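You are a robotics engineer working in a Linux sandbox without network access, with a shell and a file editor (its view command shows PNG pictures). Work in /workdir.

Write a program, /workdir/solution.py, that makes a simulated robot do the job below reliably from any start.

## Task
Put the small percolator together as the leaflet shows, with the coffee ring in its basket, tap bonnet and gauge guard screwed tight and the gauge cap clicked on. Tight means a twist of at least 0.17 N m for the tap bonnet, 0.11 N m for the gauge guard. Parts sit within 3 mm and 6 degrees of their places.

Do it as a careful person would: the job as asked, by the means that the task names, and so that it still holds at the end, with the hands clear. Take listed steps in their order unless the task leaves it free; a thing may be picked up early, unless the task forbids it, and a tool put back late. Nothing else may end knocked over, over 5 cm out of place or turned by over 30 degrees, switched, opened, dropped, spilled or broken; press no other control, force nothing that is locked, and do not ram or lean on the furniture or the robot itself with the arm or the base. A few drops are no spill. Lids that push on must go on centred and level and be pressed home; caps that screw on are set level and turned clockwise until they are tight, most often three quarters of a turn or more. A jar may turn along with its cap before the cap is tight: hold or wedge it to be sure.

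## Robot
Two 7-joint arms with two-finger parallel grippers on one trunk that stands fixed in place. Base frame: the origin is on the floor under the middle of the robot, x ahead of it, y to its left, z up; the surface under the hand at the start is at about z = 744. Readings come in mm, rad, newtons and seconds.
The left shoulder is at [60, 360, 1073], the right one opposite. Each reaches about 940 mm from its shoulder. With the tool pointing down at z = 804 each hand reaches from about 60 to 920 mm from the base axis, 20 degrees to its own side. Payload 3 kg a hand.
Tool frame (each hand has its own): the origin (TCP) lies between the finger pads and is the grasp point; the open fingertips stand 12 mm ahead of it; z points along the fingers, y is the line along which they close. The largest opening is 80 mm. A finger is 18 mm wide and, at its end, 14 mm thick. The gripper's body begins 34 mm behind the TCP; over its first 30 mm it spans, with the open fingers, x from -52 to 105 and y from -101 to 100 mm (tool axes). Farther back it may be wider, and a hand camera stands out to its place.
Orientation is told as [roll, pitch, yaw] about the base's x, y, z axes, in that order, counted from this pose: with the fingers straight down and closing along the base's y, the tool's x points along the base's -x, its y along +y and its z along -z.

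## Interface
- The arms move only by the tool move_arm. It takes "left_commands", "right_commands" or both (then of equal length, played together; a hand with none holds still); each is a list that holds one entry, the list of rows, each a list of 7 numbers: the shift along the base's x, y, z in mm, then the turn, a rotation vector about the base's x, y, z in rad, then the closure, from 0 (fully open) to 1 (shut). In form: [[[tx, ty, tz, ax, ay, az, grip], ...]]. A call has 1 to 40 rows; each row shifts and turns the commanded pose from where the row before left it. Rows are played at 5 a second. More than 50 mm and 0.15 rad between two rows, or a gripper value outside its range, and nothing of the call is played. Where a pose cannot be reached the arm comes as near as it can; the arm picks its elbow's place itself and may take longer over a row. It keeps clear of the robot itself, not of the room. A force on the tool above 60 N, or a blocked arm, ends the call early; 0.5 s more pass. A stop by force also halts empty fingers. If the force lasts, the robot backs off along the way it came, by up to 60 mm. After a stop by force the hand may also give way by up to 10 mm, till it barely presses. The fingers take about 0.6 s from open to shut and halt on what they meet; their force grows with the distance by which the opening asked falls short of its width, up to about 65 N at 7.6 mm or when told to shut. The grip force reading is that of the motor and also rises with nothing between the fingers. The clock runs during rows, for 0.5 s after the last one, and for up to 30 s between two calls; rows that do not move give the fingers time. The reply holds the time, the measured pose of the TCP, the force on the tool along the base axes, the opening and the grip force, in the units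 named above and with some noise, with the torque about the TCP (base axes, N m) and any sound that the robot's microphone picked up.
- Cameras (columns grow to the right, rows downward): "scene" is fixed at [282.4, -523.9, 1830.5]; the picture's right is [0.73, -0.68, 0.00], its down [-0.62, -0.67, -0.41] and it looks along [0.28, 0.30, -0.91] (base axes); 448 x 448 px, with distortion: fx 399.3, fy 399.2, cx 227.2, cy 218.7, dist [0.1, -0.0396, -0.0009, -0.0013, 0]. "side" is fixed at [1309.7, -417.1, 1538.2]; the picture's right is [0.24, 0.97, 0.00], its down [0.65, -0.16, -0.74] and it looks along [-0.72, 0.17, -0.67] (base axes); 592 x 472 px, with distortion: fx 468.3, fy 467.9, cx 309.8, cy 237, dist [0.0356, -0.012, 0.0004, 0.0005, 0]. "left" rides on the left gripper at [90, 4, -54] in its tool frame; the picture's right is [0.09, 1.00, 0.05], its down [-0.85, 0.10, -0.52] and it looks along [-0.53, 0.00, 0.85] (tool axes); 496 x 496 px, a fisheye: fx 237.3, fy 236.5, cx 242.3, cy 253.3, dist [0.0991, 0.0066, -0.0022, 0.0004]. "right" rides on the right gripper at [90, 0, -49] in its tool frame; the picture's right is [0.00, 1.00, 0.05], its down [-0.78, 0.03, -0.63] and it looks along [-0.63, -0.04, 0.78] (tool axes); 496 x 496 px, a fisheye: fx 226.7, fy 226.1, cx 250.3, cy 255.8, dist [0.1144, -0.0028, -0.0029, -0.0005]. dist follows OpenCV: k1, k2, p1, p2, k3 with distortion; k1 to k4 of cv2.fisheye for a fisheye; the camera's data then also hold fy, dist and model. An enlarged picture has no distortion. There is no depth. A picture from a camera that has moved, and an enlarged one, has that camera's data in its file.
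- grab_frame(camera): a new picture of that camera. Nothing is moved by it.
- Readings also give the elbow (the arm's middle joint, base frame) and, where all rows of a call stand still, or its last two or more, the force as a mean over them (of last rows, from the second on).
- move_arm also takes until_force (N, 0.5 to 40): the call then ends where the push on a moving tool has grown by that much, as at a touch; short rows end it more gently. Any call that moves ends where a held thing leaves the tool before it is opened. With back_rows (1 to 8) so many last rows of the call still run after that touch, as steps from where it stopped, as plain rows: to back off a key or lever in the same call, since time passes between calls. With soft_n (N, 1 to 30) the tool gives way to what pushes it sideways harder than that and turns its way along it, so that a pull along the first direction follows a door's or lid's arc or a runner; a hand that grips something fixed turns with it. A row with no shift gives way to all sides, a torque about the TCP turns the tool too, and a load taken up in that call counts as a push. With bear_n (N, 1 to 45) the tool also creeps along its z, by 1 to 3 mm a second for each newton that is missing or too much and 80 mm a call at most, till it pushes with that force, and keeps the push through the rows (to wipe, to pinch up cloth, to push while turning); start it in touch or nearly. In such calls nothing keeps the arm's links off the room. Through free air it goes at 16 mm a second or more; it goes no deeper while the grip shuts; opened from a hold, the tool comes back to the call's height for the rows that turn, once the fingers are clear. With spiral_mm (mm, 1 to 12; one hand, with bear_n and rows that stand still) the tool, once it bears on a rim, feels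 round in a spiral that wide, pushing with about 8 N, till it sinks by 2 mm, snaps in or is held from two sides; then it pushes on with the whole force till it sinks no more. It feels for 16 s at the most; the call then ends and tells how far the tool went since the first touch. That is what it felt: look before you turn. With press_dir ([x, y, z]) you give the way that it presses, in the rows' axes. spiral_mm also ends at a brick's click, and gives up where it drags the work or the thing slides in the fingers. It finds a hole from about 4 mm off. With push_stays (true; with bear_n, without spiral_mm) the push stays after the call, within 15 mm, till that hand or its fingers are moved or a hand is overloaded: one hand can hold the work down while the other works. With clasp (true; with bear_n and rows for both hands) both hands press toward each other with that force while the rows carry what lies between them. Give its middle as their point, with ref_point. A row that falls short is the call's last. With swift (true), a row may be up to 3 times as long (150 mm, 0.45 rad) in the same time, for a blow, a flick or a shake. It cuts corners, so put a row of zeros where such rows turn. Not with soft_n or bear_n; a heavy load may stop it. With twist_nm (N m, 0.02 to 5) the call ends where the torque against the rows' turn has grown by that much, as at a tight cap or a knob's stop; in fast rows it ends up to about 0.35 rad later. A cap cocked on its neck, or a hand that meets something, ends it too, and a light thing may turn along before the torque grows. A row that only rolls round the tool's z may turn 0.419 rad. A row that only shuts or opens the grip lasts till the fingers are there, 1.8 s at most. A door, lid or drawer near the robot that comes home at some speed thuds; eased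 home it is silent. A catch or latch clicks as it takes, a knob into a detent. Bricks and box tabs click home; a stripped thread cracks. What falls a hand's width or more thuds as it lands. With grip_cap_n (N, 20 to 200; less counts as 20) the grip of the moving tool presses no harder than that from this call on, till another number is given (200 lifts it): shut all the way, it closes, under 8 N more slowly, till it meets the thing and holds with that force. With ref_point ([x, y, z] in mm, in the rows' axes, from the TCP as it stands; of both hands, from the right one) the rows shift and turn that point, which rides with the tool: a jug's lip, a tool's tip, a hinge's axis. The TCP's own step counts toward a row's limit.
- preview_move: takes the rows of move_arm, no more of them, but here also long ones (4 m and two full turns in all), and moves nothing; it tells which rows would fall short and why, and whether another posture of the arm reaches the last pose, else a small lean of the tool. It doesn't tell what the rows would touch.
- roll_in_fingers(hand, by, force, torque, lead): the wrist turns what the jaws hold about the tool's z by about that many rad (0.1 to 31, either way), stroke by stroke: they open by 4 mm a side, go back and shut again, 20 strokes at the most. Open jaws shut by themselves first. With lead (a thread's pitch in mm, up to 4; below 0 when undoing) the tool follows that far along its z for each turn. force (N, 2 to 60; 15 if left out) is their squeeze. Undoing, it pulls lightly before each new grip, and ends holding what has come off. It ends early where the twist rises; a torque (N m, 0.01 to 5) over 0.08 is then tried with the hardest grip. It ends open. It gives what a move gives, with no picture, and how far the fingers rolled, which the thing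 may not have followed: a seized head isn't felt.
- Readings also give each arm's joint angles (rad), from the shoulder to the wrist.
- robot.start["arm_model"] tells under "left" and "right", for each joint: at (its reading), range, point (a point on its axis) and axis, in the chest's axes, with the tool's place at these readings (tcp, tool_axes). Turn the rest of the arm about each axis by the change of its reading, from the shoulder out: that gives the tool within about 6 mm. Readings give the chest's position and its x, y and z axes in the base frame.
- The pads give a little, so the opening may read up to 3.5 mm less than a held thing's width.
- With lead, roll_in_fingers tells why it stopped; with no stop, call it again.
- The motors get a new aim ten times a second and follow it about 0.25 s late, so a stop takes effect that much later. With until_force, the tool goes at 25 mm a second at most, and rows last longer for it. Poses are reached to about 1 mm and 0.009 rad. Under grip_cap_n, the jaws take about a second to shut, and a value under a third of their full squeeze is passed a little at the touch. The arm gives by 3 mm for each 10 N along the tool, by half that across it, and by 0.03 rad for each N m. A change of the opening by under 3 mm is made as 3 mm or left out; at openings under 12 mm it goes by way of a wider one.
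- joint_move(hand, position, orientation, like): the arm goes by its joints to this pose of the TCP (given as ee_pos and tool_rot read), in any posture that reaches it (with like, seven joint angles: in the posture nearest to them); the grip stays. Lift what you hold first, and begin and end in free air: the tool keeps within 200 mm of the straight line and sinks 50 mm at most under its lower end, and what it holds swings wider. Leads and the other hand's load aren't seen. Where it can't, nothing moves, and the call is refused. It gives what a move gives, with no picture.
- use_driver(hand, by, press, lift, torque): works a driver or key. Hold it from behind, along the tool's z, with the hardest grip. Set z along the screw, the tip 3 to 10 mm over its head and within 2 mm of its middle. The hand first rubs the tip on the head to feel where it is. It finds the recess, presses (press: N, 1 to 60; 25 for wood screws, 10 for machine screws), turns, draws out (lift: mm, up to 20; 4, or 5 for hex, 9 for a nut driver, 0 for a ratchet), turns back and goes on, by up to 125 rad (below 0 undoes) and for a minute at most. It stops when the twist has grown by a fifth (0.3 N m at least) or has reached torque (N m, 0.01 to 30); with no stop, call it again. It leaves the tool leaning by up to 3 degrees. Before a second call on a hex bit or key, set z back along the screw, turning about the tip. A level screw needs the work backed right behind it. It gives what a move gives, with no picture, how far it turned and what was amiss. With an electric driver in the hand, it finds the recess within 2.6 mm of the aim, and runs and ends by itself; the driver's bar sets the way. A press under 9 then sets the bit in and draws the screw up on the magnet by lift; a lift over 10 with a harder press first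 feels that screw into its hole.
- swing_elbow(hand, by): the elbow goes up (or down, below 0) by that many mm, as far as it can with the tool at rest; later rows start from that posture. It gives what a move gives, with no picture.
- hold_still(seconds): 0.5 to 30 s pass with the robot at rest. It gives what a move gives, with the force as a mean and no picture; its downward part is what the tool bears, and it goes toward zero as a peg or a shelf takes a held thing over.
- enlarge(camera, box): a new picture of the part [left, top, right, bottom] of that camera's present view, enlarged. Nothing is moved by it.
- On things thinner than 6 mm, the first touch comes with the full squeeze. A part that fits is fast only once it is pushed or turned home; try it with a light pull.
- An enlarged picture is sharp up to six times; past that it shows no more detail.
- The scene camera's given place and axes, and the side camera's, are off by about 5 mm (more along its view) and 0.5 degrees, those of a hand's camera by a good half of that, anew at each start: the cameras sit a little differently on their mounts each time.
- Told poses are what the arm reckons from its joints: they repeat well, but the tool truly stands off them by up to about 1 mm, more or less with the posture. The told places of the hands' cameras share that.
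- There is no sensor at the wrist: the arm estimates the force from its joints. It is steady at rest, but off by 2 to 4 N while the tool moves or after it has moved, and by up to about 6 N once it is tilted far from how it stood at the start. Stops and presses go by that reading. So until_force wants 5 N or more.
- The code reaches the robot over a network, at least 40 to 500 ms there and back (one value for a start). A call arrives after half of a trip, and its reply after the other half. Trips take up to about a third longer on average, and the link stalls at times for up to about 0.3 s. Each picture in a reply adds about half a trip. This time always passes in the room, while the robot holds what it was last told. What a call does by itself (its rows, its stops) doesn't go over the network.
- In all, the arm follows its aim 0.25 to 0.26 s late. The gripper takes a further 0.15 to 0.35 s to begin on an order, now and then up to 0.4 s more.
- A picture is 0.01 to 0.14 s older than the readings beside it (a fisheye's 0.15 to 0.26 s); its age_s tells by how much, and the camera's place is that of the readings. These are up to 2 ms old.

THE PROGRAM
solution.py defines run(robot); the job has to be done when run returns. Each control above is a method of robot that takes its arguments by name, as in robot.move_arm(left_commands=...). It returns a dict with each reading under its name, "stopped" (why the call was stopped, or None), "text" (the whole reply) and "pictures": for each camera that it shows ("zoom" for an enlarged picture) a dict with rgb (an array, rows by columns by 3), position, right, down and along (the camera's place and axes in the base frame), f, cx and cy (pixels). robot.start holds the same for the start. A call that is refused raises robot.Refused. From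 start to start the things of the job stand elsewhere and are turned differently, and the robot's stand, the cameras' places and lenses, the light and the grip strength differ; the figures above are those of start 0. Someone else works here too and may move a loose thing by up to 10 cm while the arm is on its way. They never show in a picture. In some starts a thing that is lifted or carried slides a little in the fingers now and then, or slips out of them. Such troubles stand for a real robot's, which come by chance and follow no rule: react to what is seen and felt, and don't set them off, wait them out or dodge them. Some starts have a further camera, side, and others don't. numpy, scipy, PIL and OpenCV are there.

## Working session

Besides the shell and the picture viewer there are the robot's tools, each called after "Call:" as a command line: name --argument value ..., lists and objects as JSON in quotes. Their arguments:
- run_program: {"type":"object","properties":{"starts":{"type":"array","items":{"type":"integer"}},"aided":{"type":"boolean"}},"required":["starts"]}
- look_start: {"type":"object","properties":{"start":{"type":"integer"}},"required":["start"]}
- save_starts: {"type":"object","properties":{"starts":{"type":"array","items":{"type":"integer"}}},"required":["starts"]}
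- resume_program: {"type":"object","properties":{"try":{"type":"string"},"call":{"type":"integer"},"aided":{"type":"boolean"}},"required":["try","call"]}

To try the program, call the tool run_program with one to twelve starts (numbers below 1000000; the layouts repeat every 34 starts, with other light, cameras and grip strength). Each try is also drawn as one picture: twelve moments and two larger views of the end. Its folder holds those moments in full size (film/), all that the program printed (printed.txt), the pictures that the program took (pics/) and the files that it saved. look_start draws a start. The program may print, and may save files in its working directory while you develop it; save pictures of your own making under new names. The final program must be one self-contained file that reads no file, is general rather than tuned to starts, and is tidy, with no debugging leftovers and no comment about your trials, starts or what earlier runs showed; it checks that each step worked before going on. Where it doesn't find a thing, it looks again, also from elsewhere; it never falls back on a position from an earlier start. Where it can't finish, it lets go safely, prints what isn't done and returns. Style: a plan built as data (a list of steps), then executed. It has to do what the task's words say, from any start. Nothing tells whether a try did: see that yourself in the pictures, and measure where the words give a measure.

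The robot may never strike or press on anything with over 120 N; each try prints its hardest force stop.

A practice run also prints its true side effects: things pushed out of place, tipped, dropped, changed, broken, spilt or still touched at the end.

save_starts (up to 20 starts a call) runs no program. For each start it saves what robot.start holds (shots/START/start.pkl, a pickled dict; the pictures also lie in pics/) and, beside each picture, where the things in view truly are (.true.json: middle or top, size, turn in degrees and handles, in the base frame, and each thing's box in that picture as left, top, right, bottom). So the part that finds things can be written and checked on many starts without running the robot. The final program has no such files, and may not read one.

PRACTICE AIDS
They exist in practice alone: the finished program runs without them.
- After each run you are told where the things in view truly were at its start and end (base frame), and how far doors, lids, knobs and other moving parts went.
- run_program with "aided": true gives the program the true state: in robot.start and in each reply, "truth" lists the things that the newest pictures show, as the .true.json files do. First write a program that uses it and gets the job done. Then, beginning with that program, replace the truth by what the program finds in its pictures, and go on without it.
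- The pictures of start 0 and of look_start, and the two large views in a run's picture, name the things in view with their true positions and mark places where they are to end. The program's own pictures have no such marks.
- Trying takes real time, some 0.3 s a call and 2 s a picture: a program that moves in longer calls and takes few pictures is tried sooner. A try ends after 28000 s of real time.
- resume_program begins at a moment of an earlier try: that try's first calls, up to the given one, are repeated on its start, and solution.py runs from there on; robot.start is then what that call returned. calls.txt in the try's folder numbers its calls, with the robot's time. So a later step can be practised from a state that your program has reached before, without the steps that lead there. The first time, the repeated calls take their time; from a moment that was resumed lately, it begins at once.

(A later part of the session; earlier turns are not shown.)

```bash
cd /workdir && ls && ls dev && wc -l dev/*.py && cat mk.sh && cat sm.sh lg.sh && ls runs | tail -20
```

```text
__pycache__
cal1.pkl
cal1.py
cal2.pkl
cal2.py
dbg.py
dev
dev_old1
dev_old2
dev_old3
dims.py
ed.py
lg.sh
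lib.py
mk.sh
mkworlds.py
mont.py
pics
rect.py
rs.py
runs
shots
sm.sh
solution.py
start0
t1.py
t10.py
t11.py
t12.py
t13.py
t14.py
t15.py
t16.py
t17.py
t18.py
t19.py
t2.py
t20.py
t21.py
t22.py
t23.py
t24.py
t25.py
t26.py
t27.py
t28.py
t29.py
t3.py
t30.py
t31.py
t32.py
t33.py
t34.py
t4.py
t5.py
t6.py
t7.py
t8.py
t9.py
tr.py
v
worlds.pkl
a_geom.py
b_kin.py
base0.py
c_parts.py
c_shapes.py
c_shapes_old.py
c_things.py
d_hand.py
d_vision.py
e1.py
e2.py
e3.py
e4.py
e5.py
e6.py
e_plan.py
f_arm.py
g_exp.py
g_scene.py
h_exp.py
h_planner.py
i_scout.py
j_job.py
x1.py
x2.py
x3.py
x4.py
z_debug.py
   142 dev/a_geom.py
    73 dev/b_kin.py
    46 dev/base0.py
    47 dev/c_parts.py
   178 dev/c_shapes.py
    58 dev/c_shapes_old.py
    90 dev/c_things.py
    27 dev/d_hand.py
   216 dev/d_vision.py
    16 dev/e1.py
    51 dev/e2.py
    17 dev/e3.py
    13 dev/e4.py
    26 dev/e5.py
    40 dev/e6.py
   146 dev/e_plan.py
   180 dev/f_arm.py
    98 dev/g_exp.py
   146 dev/g_scene.py
   117 dev/h_exp.py
   174 dev/h_planner.py
   164 dev/i_scout.py
   414 dev/j_job.py
    25 dev/x1.py
    40 dev/x2.py
     1 dev/x3.py
     1 dev/x4.py
    77 dev/z_debug.py
  2623 total
cd /workdir/dev
F="a_geom.py b_kin.py c_shapes.py c_things.py c_parts.py d_vision.py d_hand.py e_plan.py g_scene.py h_planner.py f_arm.py i_scout.py j_job.py"
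if [ "$1" = final ]; then cat $F | grep -v '#D$' > ../solution.py; else cat $F z_debug.py "$@" > ../solution.py; fi
python -c "import ast;ast.parse(open('../solution.py').read())" && wc -l ../solution.py; python -m pyflakes ../solution.py 2>/dev/null | head
for d in "$@"; do echo "== $d"; grep "STEP\|TROUBLE\|BLOCK\|NOT\|FIND\|heard\|twisted\|limit\|Traceback" $d/log.txt | sed 's/  */ /g; s/STEP fit //; s/STEP //' | cut -c1-120 | awk '{$2=""; printf "%s |", $0} END {print ""}'; done
# usage: lg.sh run from to [grep -v pattern]
awk -v a=$2 -v b=$3 '$1>=a && $1<=b' runs/$1/log.txt | grep -v "${4:-XXXX}" | sed 's/  */ /g; s/the force on the tool changed.*/touch/; s/\[ /[/g; s/ \]/]/g' | cut -c1-150
023_start43
023_start44
023_start46
023_start49
023_start59
024_start43
025_start49
026_start43
027_start49
028_start49
029_start49
030_start49
031_start39
031_start43
031_start49
031_start59
032_start39
032_start43
032_start49
032_start93
```

```bash
cd /workdir && cat dev/j_job.py
```

```text
# ---------------------------------------------------------------- the job

THREAD = rad(1070)  # about so far the bonnet and the guard turn before they are tight


class Job(Scout):
    def approach(self, part):
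        """Brings a hand right over the part, looking on the way; tells the move that it is to make."""
        scene, ready, sought = self.scene, None, set()
        for _ in range(8):
            if part.name not in scene.poses and not self.find(part.name, scene.last[part.name], SHOVE + 60):
                raise DeadEnd(f"the {part.name} was not found")
            move = self.planner.move(part)
            if not move and scene.at_seat(part, scene.poses[part.name]):
                raise DeadEnd(f"the {part.name} does not sit right and cannot be reached")
            if not move:
                scene.forget(part.name)
                raise Trouble(f"neither hand can bring the {part.name} to its place")
            hand, take = move.hand, move.take
            D.log(" plan", hand.side, "direct" if move.direct else "RELAY", np.degrees(take.angles).round(), np.degrees(move.put.angles).round(), move.cost)  #D
            if hand is ready and hand.offset(take) < 10:
                return move
            ready, low = None, max(scene.cloud(part.name)[:, 2].max() + 32, scene.table + 80, take.p[2] + 35)
            if abs(hand.gap - part.width - part.play) > 2:
                hand.open(part.width + part.play)
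            for height in [scene.table + CLEAR] * int(low < scene.table + CLEAR - 30) + [low]:
                self.travel(hand, take.shifted((height - take.p[2]) * UP))
                if not self.review(hand, take.p, sought):
                    break
            else:
                hand.first_view = hand.zoom(scene.cloud(part.name))
                if scene.refine(part.name, [hand.first_view], 4, FAINT):
                    ready = hand
                else:
                    scene.forget(part.name)
        raise Trouble(f"no hand got over the {part.name}")

    def square_up(self, hand, part, pose):
        """Turns the open hand round a ring till it faces one of its flats; tells where the ring lies then.

        Held at a corner, the ring jams on the inner finger. The corners do not show in a picture,
        but the outer finger pushes the ring farthest where it meets one."""
        within, yaws, reaches, seen = hand.aim.shifted(-pose.p), vec(-3, -1, 1, 3) * pi / 4 / part.flats, [], pose
        hand.open(part.width + RELEASE)
        for yaw in yaws:
            turned = upright(pose.p, yaw) @ within
            hand.play(line(hand.aim, turned, 5) + [turned @ Pose(vec(0, push, 0)) for push in (3, 4, 4, 0, -2, -3, -4, -4.7)])
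            view = hand.zoom(pose.out(part.shape.cloud))
            seen = Fitting(part.shape, pose, [view], (3, 3, 0, 0, 0, 0), self.scene.things(part.name)).solve(4).pose
            reaches.append(-view.tool.into(seen.p)[1])
            D.log("  probe", np.degrees(hand.stance.yaw), view.tool.into(seen.p), D.T.get("coffee filter ring", {}).get("yaw"))  #D
        hand.go(upright(seen.p, np.angle(-np.exp(1j * part.flats * yaws) @ reaches) / part.flats) @ within)
        D.log("  FACING", (D.T.get("coffee filter ring", {}).get("yaw", np.nan) - np.degrees(hand.stance.yaw)) % 30 - 15, abs(np.exp(1j * part.flats * yaws) @ reaches) / 2)  #D
        return seen

    def take(self, part, move):
        hand, scene, pose = move.hand, self.scene, self.scene.poses[part.name]
        above = move.take.shifted((hand.aim.p[2] - move.take.p[2] - 8) * UP).pose
        hand.play(line(hand.aim, above, 5) + line(above, move.take.pose, 5), until_force=TOUCH)
        if hand.pose.p[2] > move.take.p[2] + 5:
            raise Trouble(f"the hand met something over the {part.name}")
        things, views = scene.things(part.name), [hand.first_view, hand.zoom(scene.cloud(part.name))]
        fit = Fitting(part.shape, pose, views, (1.5, 1.5, 1.5) + (0.03 * fallen(pose),) * 3, things).solve(2.5)
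        D.fit("at", part.name, fit, pose, views[1].tool)  #D
        if scene.fit(part.name, fit.pose, views[1:], 1).match < FAINT:
            scene.forget(part.name)
            raise Trouble(f"the {part.name} was not where the hand came down")
        grasp = pose.into(move.take.p)[2] * UP
        miss = (move.take.p - hand.pose.p + fit.pose.out(grasp) - pose.out(grasp)) * (1, 1, 0)
        if norm(miss) > 1.5:
            hand.shift(miss, 2, until_force=TOUCH)
        pose = self.square_up(hand, part, fit.pose) if part.flats else fit.pose
        hand.shut(GRIP)
        held = hand.pose.inverse() @ pose
        hand.part, hand.held = part, held.shifted(vec(0, -held.out(grasp)[1] - part.aside, 0))
        scene.forget(part.name)
        D.log("  shut gap", hand.gap, "miss", miss)  #D
        try:
            hand.refit(things, 0.5)
        except Trouble:
            self.let_go(hand)
            raise

    def let_go(self, hand):
        """Opens the fingers and draws them up clear of the part."""
        part, pose = hand.part, hand.pose @ hand.held
        hand.open(part.width + RELEASE)
        hand.part = None
        self.scene.note(part.name, pose)
        hand.shift(max(self.scene.cloud(part.name)[:, 2].max() + 32 - hand.aim.p[2], 25) * UP, 12)

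    def set_down(self, hand, planned=None):
        """Sets the held part on a free spot, as near as may be to the planned stance."""
        part, scene = hand.part, self.scene
        spots = scene.free_spots(part)
        for height in (45, 30):
            stances = self.planner.rests(hand, part, hand.held, scene.relief(), spots)
            if not stances:
                raise Trouble(f"there is no free spot for the {part.name}")
            planned = min(stances, key=lambda stance: stance.cost + (planned is not None and stance.distance(planned)))
            self.travel(hand, planned.shifted(height * UP))
            with suppress(Trouble):
                hand.refit(scene.things(), 1.5)
        hand.play(line(hand.aim, planned.shifted(5 * UP).pose, 5)
                  + line(planned.shifted(5 * UP).pose, planned.shifted(-1.5 * UP).pose, 1.3), until_force=TOUCH)
        self.let_go(hand)

    def fit_pot(self, part, views, reaches):
        """Finds the pot anew, most exactly at the part's seat; tells False if it is missing from these views."""
        scene, fit = self.scene, best_of([])
        guess = scene.poses[POT].shifted((scene.table - scene.poses[POT].p[2]) / 2 * UP)
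        for reach in reaches:
            doubt = (0.7 * reach, 0.7 * reach, 1.0, 0, 0, 0.005 * reach)
            fit = Fitting(SHAPES[POT], guess, views, doubt, scene.things(POT), scene.seat(part, part.entry)).solve(reach)
            D.fit("pot", POT, fit, scene.poses[POT], views[-1].tool, part.seat + part.entry * UP)  #D
            if fit.match > (FAINT if norm(fit.pose.out(part.seat) - guess.out(part.seat)) < 2.5 else 0.42):
                scene.note(POT, fit.pose)
                return True
        return fit.count < 40

    def mouth(self, part, views):
        """Where the part enters what it goes onto."""
        scene = self.scene
        if part.onto == POT:
            return scene.seat(part, part.entry).p
        onto, pose = PARTS[part.onto], scene.poses[part.onto]
        fit = Fitting(onto.shape, pose, views, (0.6, 0.6, 0.8, 0.012, 0.012, 0), scene.things(onto.name), pose).solve(3)
        D.fit("onto", onto.name, fit, pose, views[-1].tool, (part.entry - onto.home) * UP)  #D
        if fit.match > FAINT:
            scene.note(onto.name, fit.pose)
        return scene.poses[onto.name].out((part.entry - onto.home) * UP)

    def hover(self, hand):
        """The stance in which the held part hangs over its seat, and how far it can go down from there."""
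        part = hand.part
        puts = self.planner.puts(hand, part, hand.held, self.planner.room(part))
        for put in sorted(puts, key=lambda put: put.cost + min(2, hand.offset(put) / 20) + hand.offset(put) / 900):
            depth = self.scene.seat(part, part.entry + HOVER).p[2] - (put.pose @ hand.held).p[2]
            hover = put.shifted(depth * UP)
            if hand.offset(hover) < 10 or self.way(hand, hand.stance, hover):
                return hover, depth
        raise Trouble(f"the {part.name} cannot reach its place as it lies in the fingers")

    def line_up(self, hand):
        """Holds the part over its seat and looks at both; tells where it enters and how low its foot can go."""
        part, scene, wide = hand.part, self.scene, hand.part.shape.radius > 40
        hover, _ = self.hover(hand)
        steps = [(part.shape.radius + 8) * level(hover.yaw + swing) for swing in (0, 0.6, -0.6, 1.2, -1.2) if wide]
        asides = [hover.shifted(step + 42 * UP) for step in steps]
        self.travel(hand, next((aside for aside in asides if self.planner.fits(hand, aside)), hover.shifted(42 * UP)))
        around = scene.seat(part, part.entry).out(np.r_[circle(24, 0), circle(24, -40)])
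        hand.refit(scene.things(), 1.2)
        views = [hand.past_part(view) for view in (hand.frame(), hand.zoom(around, 60 * wide + 5))]
        if not self.fit_pot(part, views, (4, 10, 25)):
            raise PotGone("the pot is not where it was")
        hover, depth = self.hover(hand)
        self.travel(hand, hover)
        near = hand.zoom(np.r_[around, (hand.pose @ hand.held).out(part.shape.cloud)], 20 * wide + 4)
        hand.refit(scene.things(), 0.8, near)
        views = views[not wide:] + [hand.past_part(near)]
        self.fit_pot(part, views, (2,))
        mouth = self.mouth(part, views)
        return mouth, mouth[2] + HOVER - depth

    def lower(self, hand, mouth, floor):
        """Lowers the held part upright through the mouth; tells the height of its foot in the pot."""
        part, scene = hand.part, self.scene
        base = mouth[2] - part.entry
        floor += np.interp(floor - base - part.rest, (0.4, 0.6, 8), (-2.5, 0, 1))
        R = attitude(vec(hand.stance.yaw, *righting(hand.held)))
        centre = scene.seat(part, 0).p if part.onto == "pump stem" else mouth
        heights = [mouth[2] + HOVER] * 2
        while heights[-1] > floor:
            slow = heights[-1] > mouth[2] - 22 or heights[-1] < max(floor, base + part.inside * part.push) + 12
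            heights.append(max(floor, heights[-1] - (1.5 if slow else 5)))
        shares = np.interp(heights, (mouth[2] - 45, mouth[2] - 15), (1, 0))
        poses = [Pose(vec(*(mouth + share * (centre - mouth))[:2], height) - R @ hand.held.p, R)
                 for share, height in zip(shares, heights)]
        hand.play(line(hand.aim, poses[0], 3) + poses[1:], until_force=TOUCH)
        D.log("  lowered to", (hand.pose @ hand.held).p[2] - base, "floor", floor - base, "off", ((hand.pose @ hand.held).p - mouth)[:2], "F", hand.reading("ft_force"))  #D
        hand.refit(scene.things(), 0.6)
        D.truly(part)  #D
        return (hand.pose @ hand.held).p[2] - base

    def twist_in(self, hand):
        """Works the held part home by turning it to and fro; a straight push would tip the pot."""
        part, foot, (low, high) = hand.part, (hand.pose @ hand.held).p, self.planner.leeway(hand)
        depth, within = foot[2] - self.scene.seat(part, part.home - 3).p[2], hand.aim.shifted(-foot)
        yaws = np.r_[span(0, high, 0.135), span(high, low, 0.135), span(low, 0, 0.135)][1:]
        count = ceil(depth / (4.4 * (high - low))) * len(yaws)
        hand.shut(55)
        hand.play([upright(foot - depth * min(1, k / count) * UP, yaws[k % len(yaws)]) @ within
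                   for k in range(count + len(yaws))], until_force=13)
        D.log("  twisted", np.degrees([low, high]), "to", (hand.pose @ hand.held).p[2] - self.scene.poses[POT].p[2], "F", hand.reading("ft_force"), "gap", hand.gap); hand.zoom((hand.pose @ hand.held).out(part.shape.cloud), 20); D.truly(part)  #D

    def press(self, hand):
        """Presses the held part harder and harder, till it clicks or sinks no more."""
        part, before = hand.part, np.inf
        for force in (18, 28, 36, 44, 51):
            hand.bear(force)
            short = (hand.pose @ hand.held).p[2] - self.scene.seat(part, part.home).p[2]
            D.log("  pressed", force, "short", short, "F", hand.reading("ft_force"), "gap", hand.gap)  #D
            if hand.clicked if part.click else short < 2.5 and force > 30 and before - short < 0.8:
                break
            before = short
        hand.shift((hand.pose.p[2] - hand.aim.p[2] - 1) * UP, 7)

    def seat(self, hand):
        """Lets go of a part that has found its way in, after bringing it home if it takes a push."""
        if hand.part.push:
            self.twist_in(hand) if hand.part.soft else self.press(hand)
        self.let_go(hand)

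    def insert(self, hand):
        part = hand.part
        for peck in (0, -1.3, 1.3, 0, -2.4, 2.4):
            mouth, floor = self.line_up(hand)
            height = self.lower(hand, mouth + peck * level(hand.stance.yaw), floor)
            if height < part.inside:
                return self.seat(hand)
            D.log("  BLOCKED", height)  #D
            hand.shift((part.entry + HOVER - height) * UP, 6)
        raise Trouble(f"the {part.name} did not go in")

    def inspect(self, hand, part, height):
        """Looks from where the hand is, and in doubt from higher up, whether the part sits at this height."""
        scene, shape, views = self.scene, part.shape, []
        doubt = (3, 3, 0.6) if part.aside else (0.6, 0.6, 2.5)
        for rise in (0, 45):
            if rise:
                hand.shift(rise * UP)
            cloud = scene.seat(part, height).out(np.r_[shape.cloud, circle(22, -25), circle(22, part.entry - height)])
            views += [hand.zoom(cloud)] + ([hand.frame()] if part.seat is AXIS else [])
            scene.note(part.name, scene.seat(part, height))
            self.fit_pot(part, views, (2,))
            seat = scene.seat(part, height)
            fit = best_of(Fitting(shape, seat @ upright(lift * UP, 2 * pi * k / shape.spins), views,
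                                  doubt + (0.015, 0.015, 0.4 * (shape.spins > 1)), scene.things(part.name)).solve(4)
                          for lift in span(0, (part.entry - height) * bool(rise), 9) for k in range(shape.spins))
            off = seat.into(fit.pose.out(shape.middle)) - shape.middle
            D.fit("inspect", part.name, fit, seat); D.log("  off", off, np.degrees(fit.pose.lean)); D.truly(part)  #D
            if fit.match > (FAINT if rise else 0.42) and norm(off) < (part.slack if rise else 2.8) and fit.pose.lean < rad(5.5):
                scene.note(part.name, fit.pose)
                if norm(off) > 3:
                    print(f"Not quite done: the {part.name} lies {norm(off):.0f} mm off its place, out of the fingers' reach.")
                return True
        if fit.match > SEEN:
            scene.note(part.name, fit.pose)
        else:
            scene.forget(part.name)
        return False

    def recover(self):
        """Gets both hands empty and up into free air."""
        for hand in self.hands:
            if part := hand.part:
                self.scene.last[part.name] = hand.pose.p
                if hand.gap < EMPTY:
                    hand.part = None
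                elif self.scene.depth(part, hand.pose @ hand.held) < part.inside:
                    self.let_go(hand)
            if hand.aim.p[2] < self.scene.table + HIGH - 40:
                hand.shift(40 * UP, 10)
            if hand.part:
                self.set_down(hand)

    def fit(self, name):
        """Takes a part to its seat, trying anew till it is seen to sit there."""
        part, scene, reason, tries = PARTS[name], self.scene, "it did not sit right", 0
        self.planner.failed.clear()
        for hand in self.hands:
            hand.clicked = False
        for _ in range(10):
            try:
                self.recover() if any(hand.part for hand in self.hands) else None
                move = self.approach(part)
                hand, wedged = move.hand, part.push and scene.depth(part) < part.inside
                self.take(part, move)
                if wedged:
                    self.seat(hand)
                else:
                    hand.follow([hand.stance.shifted(height * UP) for height in (4, 10, 18, 30)])
                    if not move.direct:
                        self.set_down(hand, move.put)
                        continue
                    self.insert(hand)
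                tries += 1
                if self.inspect(hand, part, part.rest) and (
                        any(hand.clicked for hand in self.hands) if part.click
                        else not part.push or tries > 2 or scene.depth(part) < part.home + 1.8):
                    return scene.seated.append(name)
                D.log("  NOT SEATED")  #D
            except DeadEnd:
                raise
            except Trouble as trouble:
                reason = trouble
                D.log("  TROUBLE", trouble)  #D
                self.planner.failed += [hand.stance for hand in self.hands]
                with suppress(Trouble):
                    self.recover()
                if isinstance(trouble, PotGone):
                    self.find_pot([], SHOVE)
        raise DeadEnd(reason)

    def centre(self, hand, part, views):
        """Looks where a part on its thread stands now; the pot has gone with it."""
        scene, pose, spins = self.scene, self.scene.poses[part.name], part.shape.spins
        views.append(hand.zoom(scene.cloud(part.name)))
        fit = best_of(Fitting(part.shape, upright(pose.p, 2 * pi * k / spins), views[-2:], (2, 2, 1, 0, 0, 0.3 * (spins > 1)),
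                              scene.things(part.name)).solve(4) for k in range(spins))
        D.fit("centre", part.name, fit, pose, hand.pose, part.bite * UP); D.truly(part)  #D
        if fit.match < FAINT:
            raise Trouble(f"the {part.name} is not seen on its thread")
        scene.note(POT, scene.poses[POT].shifted((fit.pose.p - pose.p) * (1, 1, 0)))
        scene.note(part.name, fit.pose)

    def turn_on(self, part, twist):
        """Turns a part by long and light strokes, at last by short and firm ones, till it bears well over this twist."""
        scene, views = self.scene, []
        hand, stance, sweep = self.planner.sweep(part)
        within, clear = stance.pose.shifted(-scene.seat(part, part.home).p), (part.shape.height - part.bite + 25) * UP

        def arc(first, last, step):
            return [upright(scene.poses[part.name].p, -yaw) @ within for yaw in span(first, last, step)]

        hand.open(part.width + RELEASE + 4)
        self.travel(hand, stance.shifted(clear + part.thread * UP))
        self.centre(hand, part, views)
        hand.go(arc(0, 0, 1)[0], 5, until_force=TOUCH)
        if hand.pose.p[2] > arc(0, 0, 1)[0].p[2] + 5:
            raise Trouble(f"the hand met something over the {part.name}")
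        self.centre(hand, part, views)
        turned, grip, borne = 0.0, 0, 0
        for count in range(36):
            angle = min(sweep, rad(22) if grip else THREAD - turned)
            stroke = arc(0, angle, 0.07 if grip else 0.14)
            hand.shut(grip or LIGHT_GRIP, stroke[1:] + stroke[-1:] * 2)
            loaded, pushed, gripped = hand.reading("ft_torque")[2], hand.reading("ft_force"), hand.gap > part.width - 5
            hand.open(part.width + RELEASE)
            felt = (loaded - hand.reading("ft_torque")[2]) * gripped
            D.log("  stroke", round(np.degrees(angle)), "grip", grip, "F", pushed - hand.reading("ft_force"), "T", loaded, "twist", felt)  #D
            turned, borne = turned + angle, (borne + 1) * (felt > twist + 0.1)
            if borne == 2:
                hand.shift(clear, 12)
                return hand
            if felt > 0.12 or turned > THREAD - rad(20):
                grip = min(grip + 6 * (felt > 0.12 and not borne), 50) if grip else 28
            else:
                grip = 0
            look = count % 3 == 0 or felt > 0.12 or norm((pushed - hand.reading("ft_force"))[:2]) > 3
            if look:
                self.centre(hand, part, views := [])
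            hand.play(arc(angle, 0, 0.3), swift=True)
            if look:
                self.centre(hand, part, views)
                hand.go(arc(0, 0, 1)[0])
        raise DeadEnd(f"the {part.name} did not get tight")

    def screw(self, name, twist):
        """Screws a part tight, and makes sure that it sits at its place then."""
        part, reason = PARTS[name], "it did not screw down"
        for _ in range(3):
            try:
                hand = self.turn_on(part, twist)
                self.fit_pot(part, [hand.frame()], (8, 20))
                if self.inspect(hand, part, part.home):
                    return
            except DeadEnd:
                raise
            except Trouble as trouble:
                reason = trouble
                D.log("  TROUBLE", trouble)  #D
                self.recover()
        raise DeadEnd(reason)

    def withdraw(self):
        """Lets go safely and takes both hands clear."""
        with suppress(Trouble):
            self.recover()
        for hand in self.hands:
            with suppress(Trouble):
                self.park(hand)


PLAN = [
    ("survey",),
    ("fit", "pump stem"),
    ("fit", "stem spring"),
    ("fit", "basket"),
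    ("fit", "coffee ring"),
    ("fit", "spreader plate"),
    ("fit", "lid"),
    ("fit", "seat cup"),
    ("fit", "tap spring"),
    ("fit", "bonnet"),
    ("screw", "bonnet", 0.17),
    ("fit", "gauge guard"),
    ("screw", "gauge guard", 0.11),
    ("fit", "sight tube"),
    ("fit", "gauge cap"),
]


def run(robot):
    robot = D.wrap(robot)  #D
    job = Job(robot)
    for index, (action, *details) in enumerate(PLAN):
        try:
            D.log("STEP", action, *details); D.dump(job, PLAN[index])  #D
            getattr(job, action)(*details)
        except Trouble as trouble:
            print(f"Stopped: {trouble}. Not done: " + ", ".join(" ".join(step[:2]) for step in PLAN[index:]))
            break
    job.withdraw()
```

```bash
cd /workdir && cat dev/a_geom.py dev/b_kin.py dev/c_parts.py dev/d_hand.py dev/e_plan.py
```

```text
"""Puts the small percolator together as its leaflet shows.

Lengths are in mm and angles in rad. A part's frame has its origin in the middle of its
foot and its z along its axis; the pot's x points at the tap.
"""
import re
import time
from contextlib import suppress
from copy import copy
from dataclasses import dataclass, field, replace
from functools import cached_property, lru_cache
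from itertools import islice
from math import atan2, ceil, cos, pi, radians as rad, sin

import cv2
import numpy as np
from scipy.spatial import cKDTree
from scipy.spatial.transform import Rotation


class Trouble(Exception):
    """Something did not work; the text says what."""


class PotGone(Trouble):
    """The pot has to be sought anew."""


class DeadEnd(Trouble):
    """A trouble that trying again does not mend."""


# ---------------------------------------------------------------- geometry

UP = np.array([0.0, 0.0, 1.0])
TOOL_DOWN = np.diag([-1.0, 1.0, -1.0])


def vec(*values):
    return np.array(values, float)


def norm(v):
    return np.sqrt(np.sum(np.square(v), axis=-1))


def unit(v):
    return v / (norm(v)[..., None] + 1e-12)


def wrap(angle):
    return (angle + pi) % (2 * pi) - pi


def heading(v):
    return np.arctan2(v[..., 1], v[..., 0])


def level(angle):
    """The level unit vector with this heading."""
    return np.stack([np.cos(angle), np.sin(angle), np.zeros_like(angle, float)], -1)


def turn(rotvec):
    rotvec = np.asarray(rotvec, float)
    return Rotation.from_rotvec(rotvec.reshape(-1, 3)).as_matrix().reshape(rotvec.shape + (3,))


def rotvec(matrix):
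    return Rotation.from_matrix(matrix).as_rotvec()


def apply(matrix, v):
    return np.einsum("...ij,...j->...i", matrix, v)


def attitude(angles):
    """The tool's axes for (yaw, roll, tilt); the tilt leans the hand to its camera's side."""
    return Rotation.from_euler("ZXY", angles * vec(1, 1, -1)).as_matrix() @ TOOL_DOWN


def lattice(*axes):
    return np.stack(np.meshgrid(*axes, indexing="ij"), -1).reshape(-1, len(axes))


def span(low, high, step):
    return np.linspace(low, high, ceil(abs(high - low) / step) + 1)


def box_points(low, high, step):
    """Points on the faces of a box."""
    points = lattice(*[span(a, b, step) for a, b in zip(low, high)])
    return points[(np.isclose(points, low) | np.isclose(points, high)).any(1)]


@dataclass(frozen=True)
class Pose:
    p: np.ndarray
    R: np.ndarray = field(default_factory=lambda: np.eye(3))

    def __matmul__(self, other):
        return Pose(self.p + self.R @ other.p, self.R @ other.R)

    def inverse(self):
        return Pose(-self.p @ self.R, self.R.T)

    def out(self, points):
        return points @ self.R.T + self.p

    def into(self, points):
        return (points - self.p) @ self.R

    def shifted(self, shift):
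        return Pose(self.p + shift, self.R)

    @property
    def axis(self):
        return self.R[:, 2]

    @property
    def lean(self):
        return float(np.arccos(np.clip(self.R[2, 2], -1, 1)))


def between(start, goal, share):
    return Pose(start.p + share * (goal.p - start.p), turn(share * rotvec(goal.R @ start.R.T)) @ start.R)


def line(start, goal, step):
    """Poses that lead straight from start to goal."""
    count = max(1, ceil(norm(goal.p - start.p) / step), ceil(norm(rotvec(goal.R @ start.R.T)) / 0.13))
    return [between(start, goal, (k + 1) / count) for k in range(count)]


def fallen(pose):
    return pose.lean > rad(25)


def upright(p, yaw=0.0):
    return Pose(np.asarray(p, float), turn(yaw * UP))


# ---------------------------------------------------------------- kinematics

class Chain:
    """One arm's joints; all methods work on many postures at once."""

    def __init__(self, start, side):
        model, axes = start["arm_model"][side], np.array(start["chest axes"])
        chest = Pose(np.array(start["chest position"]), axes.T)
        self.at = np.array(model["at"])
        self.low, self.high = np.array(model["range"]).T
        self.points = chest.out(np.array(model["point"]))
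        self.axes = unit(np.array(model["axis"]) @ axes)
        tool_axes = Rotation.from_matrix(np.array(model["tool_axes"]).T).as_matrix()
        self.tool = chest @ Pose(np.array(model["tcp"]), tool_axes)
        self.shoulder = self.points[0]
        self.sense = np.sign(self.axes[0, 2])

    def forward(self, q):
        """The tool's place and axes, and each joint's point and axis."""
        R, shift = np.tile(np.eye(3), (len(q), 1, 1)), np.zeros((len(q), 3))
        points, axes = [], []
        for point, axis, angle in zip(self.points, self.axes, (q - self.at).T):
            points.append(R @ point + shift)
            axes.append(R @ axis)
            K = np.cross(np.eye(3), axis)
            R = R @ (np.eye(3) + np.multiply.outer(np.sin(angle), K)
                     + np.multiply.outer(1 - np.cos(angle), K @ K))
            shift = points[-1] - R @ point
        return R @ self.tool.p + shift, R @ self.tool.R, np.stack(points, 1), np.stack(axes, 1)

    def solve(self, p, R, q, rounds, straighten=0.0):
        """Postures for the poses, by least steps from q, and by how many mm each misses."""
        for _ in range(rounds):
            at, axes_now, points, axes = self.forward(q)
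            error = np.c_[(p - at) / 300, rotvec(R @ axes_now.transpose(0, 2, 1))]
            miss = 300 * norm(error)
            error *= np.minimum(1, 120 / (miss + 1e-9))[:, None]
            Jt = np.concatenate([np.cross(axes, at[:, None] - points) / 300, axes], 2)
            J = Jt.transpose(0, 2, 1)
            pull = -straighten * q * (np.arange(7) == 2)
            step = np.linalg.solve(J @ Jt + 2e-3 * np.eye(6), (error - apply(J, pull))[..., None])
            q = np.clip(q + pull + (Jt @ step)[..., 0], self.low, self.high)
        return q, miss

    def unwrap(self, p, yaw):
        """The yaw among its equals that the last joint can take at p."""
        middle = heading(p - self.shoulder) - self.sense * (self.low[6] + self.high[6]) / 2
        return middle + wrap(yaw - middle)

    def posture(self, p, angles):
        """Postures with the elbow up for these poses, and the least room left to a limit."""
        bearing = heading(p - self.shoulder)
        q = np.tile(vec(0, 0.4, 0, 1.9, 0, 0.9, 0), (len(p), 1))
        q[:, 0], q[:, 6] = self.sense * bearing, self.sense * (bearing - self.unwrap(p, angles[:, 0]))
        q, miss = self.solve(p, attitude(angles), q, 22, straighten=0.5)
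        return q, np.where(miss < 2, self.slack(q), -1.0)

    def slack(self, q):
        stretched = q[:, 3] - 0.6
        return np.minimum(np.minimum(q - self.low, self.high - q).min(1), stretched)

    def underside(self, q):
        """The low points of balls that fill the wrist, the forearm and the elbow."""
        _, _, points, axes = self.forward(q)
        wrist, across = points[:, 5], axes[:, 5]
        back = axes[:, 4] * np.sign(np.sum(axes[:, 4] * (points[:, 3] - wrist), 1))[:, None]
        balls = [(points[:, 3], 70)] + [(wrist + along * back + aside * across, radius) for along, aside, radius in (
            (0, 0, 55), (0, 75, 52), (0, -75, 52), (75, 80, 38), (75, -80, 38), (140, 60, 40),
            (140, -60, 40), (220, 0, 60), (300, 0, 62), (380, 0, 62))]
        rim = np.r_[[-UP], 0.8 * level(np.arange(6) * pi / 3) - 0.6 * UP]
        return np.concatenate([centre[:, None] + radius * rim for centre, radius in balls], 1)


@dataclass(frozen=True)
class Part:
    """How a part is handled. Heights are those of its foot over the pot's foot."""
    name: str
    tray: int            # the tray at which it is sought first
    width: float         # its width between the fingers
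    bite: float          # how far over its foot the fingertips hold it
    seat: np.ndarray     # its axis in the pot's frame
    onto: str            # the thing on which it is centred
    entry: float         # where it meets that thing
    inside: float        # once it is this low, it has found its way in
    home: float          # where it ends
    drop: float = 2.0    # how far over its home it may be let go where the hand has no room
    thread: float = 0.0  # how far it sinks as it is screwed on
    push: bool = False   # it has to be pressed home
    click: bool = False  # and clicks then
    soft: bool = False   # it is of rubber: the fingers press it flat, and it slides home when twisted
    tippy: bool = False  # it lies on its side as readily as it stands
    aside: float = 0.0   # how far off its axis it is held
    slack: float = 2.8   # how far off its place it can lie when it is in
    flats: int = 0       # how many flats its wall has
    play: float = 16.0   # by how much the fingers open wider to take it

    @property
    def shape(self):
        return SHAPES[self.name]

    @property
    def rest(self):
        return self.home + self.thread


PARTS = {part.name: part for part in (
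    Part("pump stem", 0, 10, 135, AXIS, POT, 72, 64.5, 62, drop=10),
    Part("stem spring", 0, 17.7, 3, AXIS, "pump stem", 211.7, 200, 133, drop=62, play=11),
    Part("basket", 0, 18, 36, AXIS, "pump stem", 211.7, 185, 149.5, drop=30),
    Part("coffee ring", 1, 35, 11, AXIS, "basket", 211.7, 215, 151, drop=58, aside=31.7, slack=7.5, flats=12, play=13),
    Part("spreader plate", 0, 27, 6, AXIS, "basket", 211.7, 195, 192),
    Part("lid", 1, 32.6, 31, AXIS, POT, 223.2, 222.2, 217.5, push=True),
    Part("seat cup", 0, 8, 28, TAP, POT, 97.4, 95, 74, push=True, soft=True),
    Part("tap spring", 0, 14.8, 2.5, TAP, "seat cup", 111.8, 107, 90, drop=13, play=11),
    Part("bonnet", 0, 34.5, 11, TAP, POT, 111.8, 95.3, 89, thread=4.4, tippy=True),
    Part("gauge guard", 1, 21.7, 105, GAUGE, POT, 88.3, 87.9, 82.5, thread=4.5),
    Part("sight tube", 1, 13, 118, GAUGE, "gauge guard", 207.1, 110, 90.5, drop=12),
    Part("gauge cap", 1, 29.5, 7, GAUGE, "gauge guard", 217.1, 210.5, 201, push=True, click=True))}


@lru_cache
def hand_shape(gap):
    """The hand at this opening, with the edges of its fingers that its own camera sees."""
    a, z, t, g = 8.85, -5.0, 9.5, 3.8
    ends = np.array([
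        ((a, 0, z), (a, t, z)), ((a, t, z), (a, t, 8)), ((a, 0, z), (a, 0, g - 2.2)), ((a, 14.4, z), (a, 14.4, 8)),
        ((a, 0, g - 2.2), (a, 1.6, g)), ((a, 1.6, g), (a, 0, g + 2.2)), ((a, 0, z), (2.2, 0, z)),
        ((2.2, 0, z), (0, 1.6, z)), ((0, 1.6, z), (-2.2, 0, z)), ((-2.2, 0, z), (-a, 0, z)),
        ((-a, 0, z), (-a, 8.4, z)), ((-a, 8.4, z), (a, 8.4, z)), ((8.55, 1, 10.4), (8.55, t, 10.4)),
        ((9.86, 25.7, -21), (9.86, 25.7, -31)), ((8.74, 15.26, z), (9.86, 25.7, -21)),
        ((-a, 8.4, z), (-10.36, 18.1, -24))]) + vec(0, gap / 2, 0)
    pieces = [Block((-30, -110, -100), (22, 110, -33)), Lines(np.r_[ends, ends * (1, -1, 1)], 1.0)]
    for at in (ORIGIN, upright((0, 0, 0), pi)):
        pieces += [Block((-8.3, gap / 2 + 1.7, -4.9), (8.3, gap / 2 + 14.2, 10.2), at),
                   Block((-8.3, -4, 0), (8.3, 2.5, 38), at @ Pose(vec(0, gap / 2 + 12, -6), turn(vec(-2.62, 0, 0))))]
    return Shape(*pieces)


def find_mount(views, tool, gap):
    """How a hand's camera truly sits, from enlarged views of its open fingers."""
    shape, camera = Shape(hand_shape(gap).pieces[1], rough=0.12), views[0].camera
    shifts = lattice(*[span(-9, 9, 0.9)] * 3)
    guesses = scan(shape, shifts, [tool], views, 0.5, 3)
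    fit = best_of(Fitting(shape, guess, views, [4] * 3 + [0.014] * 3).solve(1.0) for guess in guesses)
    return camera.inverse() @ tool @ fit.pose.inverse() @ camera, fit.match


# ---------------------------------------------------------------- planning

WIDEST = 80.0
EMPTY = 1.5     # shut fingers that are nearer to each other hold nothing
PAD = 3.5       # the pads' middle lies this far ahead of the TCP
RELEASE = 8.0   # the fingers open by this much to let go
HOVER = 8.0     # a part is lined up this far over what it goes onto
CLEAR = 185.0   # this far over the table the hand clears all loose parts
HIGH = 335.0    # and this far it clears everything
HAND = np.concatenate([
    box_points((-21, -101, -60), (21, 101, -34), 14), box_points((-29, -101, -105), (29, 101, -70), 18),
    box_points((-52, -17, -82), (-30, 17, -44), 13), box_points((30, -26, -92), (107, 26, -46), 15),
    (46 * level(span(0, 2 * pi, 0.3)) + span(-230, -110, 20)[:, None, None] * UP).reshape(-1, 3),
    box_points((-25, -88, -160), (25, 88, -125), 25)])
YAWS, FINE_YAWS = np.arange(24) * pi / 12, np.arange(72) * pi / 36
TILTS = np.radians([-54, -48, -42, -36, -29, -22, -15, -8, 0, 8, 15, 22, 28])


def finger_points(inner, outer):
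    """The room that both fingers take at openings between inner and outer."""
    one = np.concatenate([
        box_points((-9, inner / 2 + 3, -5), (9, outer / 2 + 14, 12), 4.5),
        box_points((-10, inner / 2 + 12, -34), (10, outer / 2 + 25, -16), 7)])
    return np.r_[one, one * vec(1, -1, 1)]


class Relief:
    """How high things stand over the table, as a map."""

    CELL, CORNER, SIZE = 2.0, vec(-100, -1000), (700, 1000)

    def __init__(self, table, clouds):
        points = np.concatenate([np.zeros((1, 3)), *clouds])
        self.maps = {0: np.full(self.SIZE, table, np.float32)}
        np.maximum.at(self.maps[0], self.cells(points), points[:, 2].astype(np.float32))

    def cells(self, points):
        index = np.rint((points[..., :2] - self.CORNER) / self.CELL).astype(int)
        return index[..., 0].clip(0, self.SIZE[0] - 1), index[..., 1].clip(0, self.SIZE[1] - 1)

    def lack(self, points, aside, above):
        """By how much each set of points must rise to keep these distances."""
        if aside not in self.maps:
            size = 2 * ceil(aside / self.CELL) + 1
            disc = cv2.getStructuringElement(cv2.MORPH_ELLIPSE, (size, size))
            self.maps[aside] = cv2.dilate(self.maps[0], disc)
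        return np.max(self.maps[aside][self.cells(points)] + above - points[..., 2], -1)


@dataclass(frozen=True)
class Stance:
    """A pose of one hand, and how awkward it is."""
    p: np.ndarray
    yaw: float
    roll: float = 0.0
    tilt: float = 0.0
    cost: float = 0.0

    @property
    def angles(self):
        return vec(self.yaw, self.roll, self.tilt)

    @cached_property
    def pose(self):
        return Pose(self.p, attitude(self.angles))

    def shifted(self, shift):
        return replace(self, p=self.p + shift)

    def distance(self, other):
        return norm(self.p - other.p) + 100 * norm(wrap(self.angles - other.angles))


def stance_of(pose):
    return Stance(pose.p, *Rotation.from_matrix(pose.R @ TOOL_DOWN).as_euler("ZXY") * (1, 1, -1))


def righting(held):
    """The hand's roll and tilt at which a part held like this is upright."""
    x, y, z = held.axis
    return np.arcsin(y), atan2(-x, -z)


def load_of(part, held):
    return np.r_[finger_points(part.width, part.width), held.out(part.shape.cloud[::7])]


def carried(points, p, R):
    return p[:, None] + points @ R.transpose(0, 2, 1)


def rate(chain, relief, p, angles, fingers, rise, top):
    """The stances that can be had at most `rise` above p and left upward to `top`, best first."""
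    R = attitude(angles)
    hand, tips = carried(HAND, p, R), carried(fingers, p, R)
    lack = np.maximum(relief.lack(hand, 5, 3.5), relief.lack(tips, 2, 1.2)).clip(0)
    keep = (lack <= rise) & (norm(p - chain.shoulder) < 1050)
    if not keep.any():
        return []
    cramped = ((relief.lack(hand, 14, 9) > lack).astype(float) + (relief.lack(hand, 9, 5) > lack)
               + 1.5 * (relief.lack(tips, 5, 0) > lack + 3))[keep]
    p, angles, lack = (p + lack[:, None] * UP)[keep], angles[keep], lack[keep]
    angles[:, 0] = chain.unwrap(p, angles[:, 0])
    q, slack = chain.posture(p, angles)
    high = np.c_[p[:, :2], np.maximum(p[:, 2] + 30, np.broadcast_to(top, keep.shape)[keep])]
    slack = np.minimum(slack, chain.posture(high, angles)[1] + 0.04)
    arm = chain.underside(q)
    fine = (slack > 0.08) & (relief.lack(arm, 14, 5) <= 0)
    across = (0.3 - p[:, 1] / chain.shoulder[1]).clip(0)
    cost = (cramped + (relief.lack(arm, 30, 30) > 0) + (norm(angles[:, 1:] * (2, 1)) / rad(20)) ** 2
            + 4 * lack / (rise + 2) + 2 * (1 - slack / 0.4).clip(0) ** 2
            + 0.03 * q[:, 6] ** 2 + 0.5 * q[:, 4] ** 2 + 2 * across ** 2)
    return [Stance(p[i], *angles[i], cost[i]) for i in np.argsort(cost) if fine[i]]


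def arch(heights):
    """The lowest profile without dips that lies over all these heights."""
    n = np.arange(len(heights))
    i, j, k = n[:, None, None], n[None, :, None], n[None, None, :]
    chord = heights[i] + (heights[j] - heights[i]) * (k - i) / np.maximum(j - i, 1)
    return np.where((i <= k) & (k <= j), chord, -np.inf).max((0, 1))


def route(chain, relief, start, goal, load):
    """Stances that lead up from start, over everything and down to goal, or None."""
    first, last = (replace(end, yaw=chain.unwrap(end.p, end.yaw)).angles for end in (start, goal))
    count = 2 + int(max(norm(goal.p - start.p) / 32, norm(last - first) / 0.12))
    share, angles = np.linspace(0, 1, count), np.linspace(first, last, count)
    R, points = attitude(angles), np.r_[HAND, load]
    for margin, pull in ((26, 0), (26, 70), (26, -70), (14, 0), (14, 70), (14, 140), (9, 40)):
        p = np.linspace(start.p, goal.p, count)
        p -= (pull * np.sin(pi * share))[:, None] * level(heading(p - chain.shoulder))
        lack = np.maximum(relief.lack(carried(points, p, R), margin, margin), 0)
        p[:, 2] += np.maximum.reduce([np.r_[0, lack[:-1]], lack, np.r_[lack[1:], 0]])
        for _ in range(3):
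            p[:, 2] = arch(p[:, 2])
            q, slack = chain.posture(p, angles)
            lack = relief.lack(chain.underside(q), margin, margin).clip(0)
            p[:, 2] += 1.5 * lack
            if slack.min() < 0.02 or not lack.any():
                break
        if slack.min() >= 0.02 and not lack.any():
            return [Stance(place, *turned) for place, turned in zip(p, angles)] + [goal]
    return None
```

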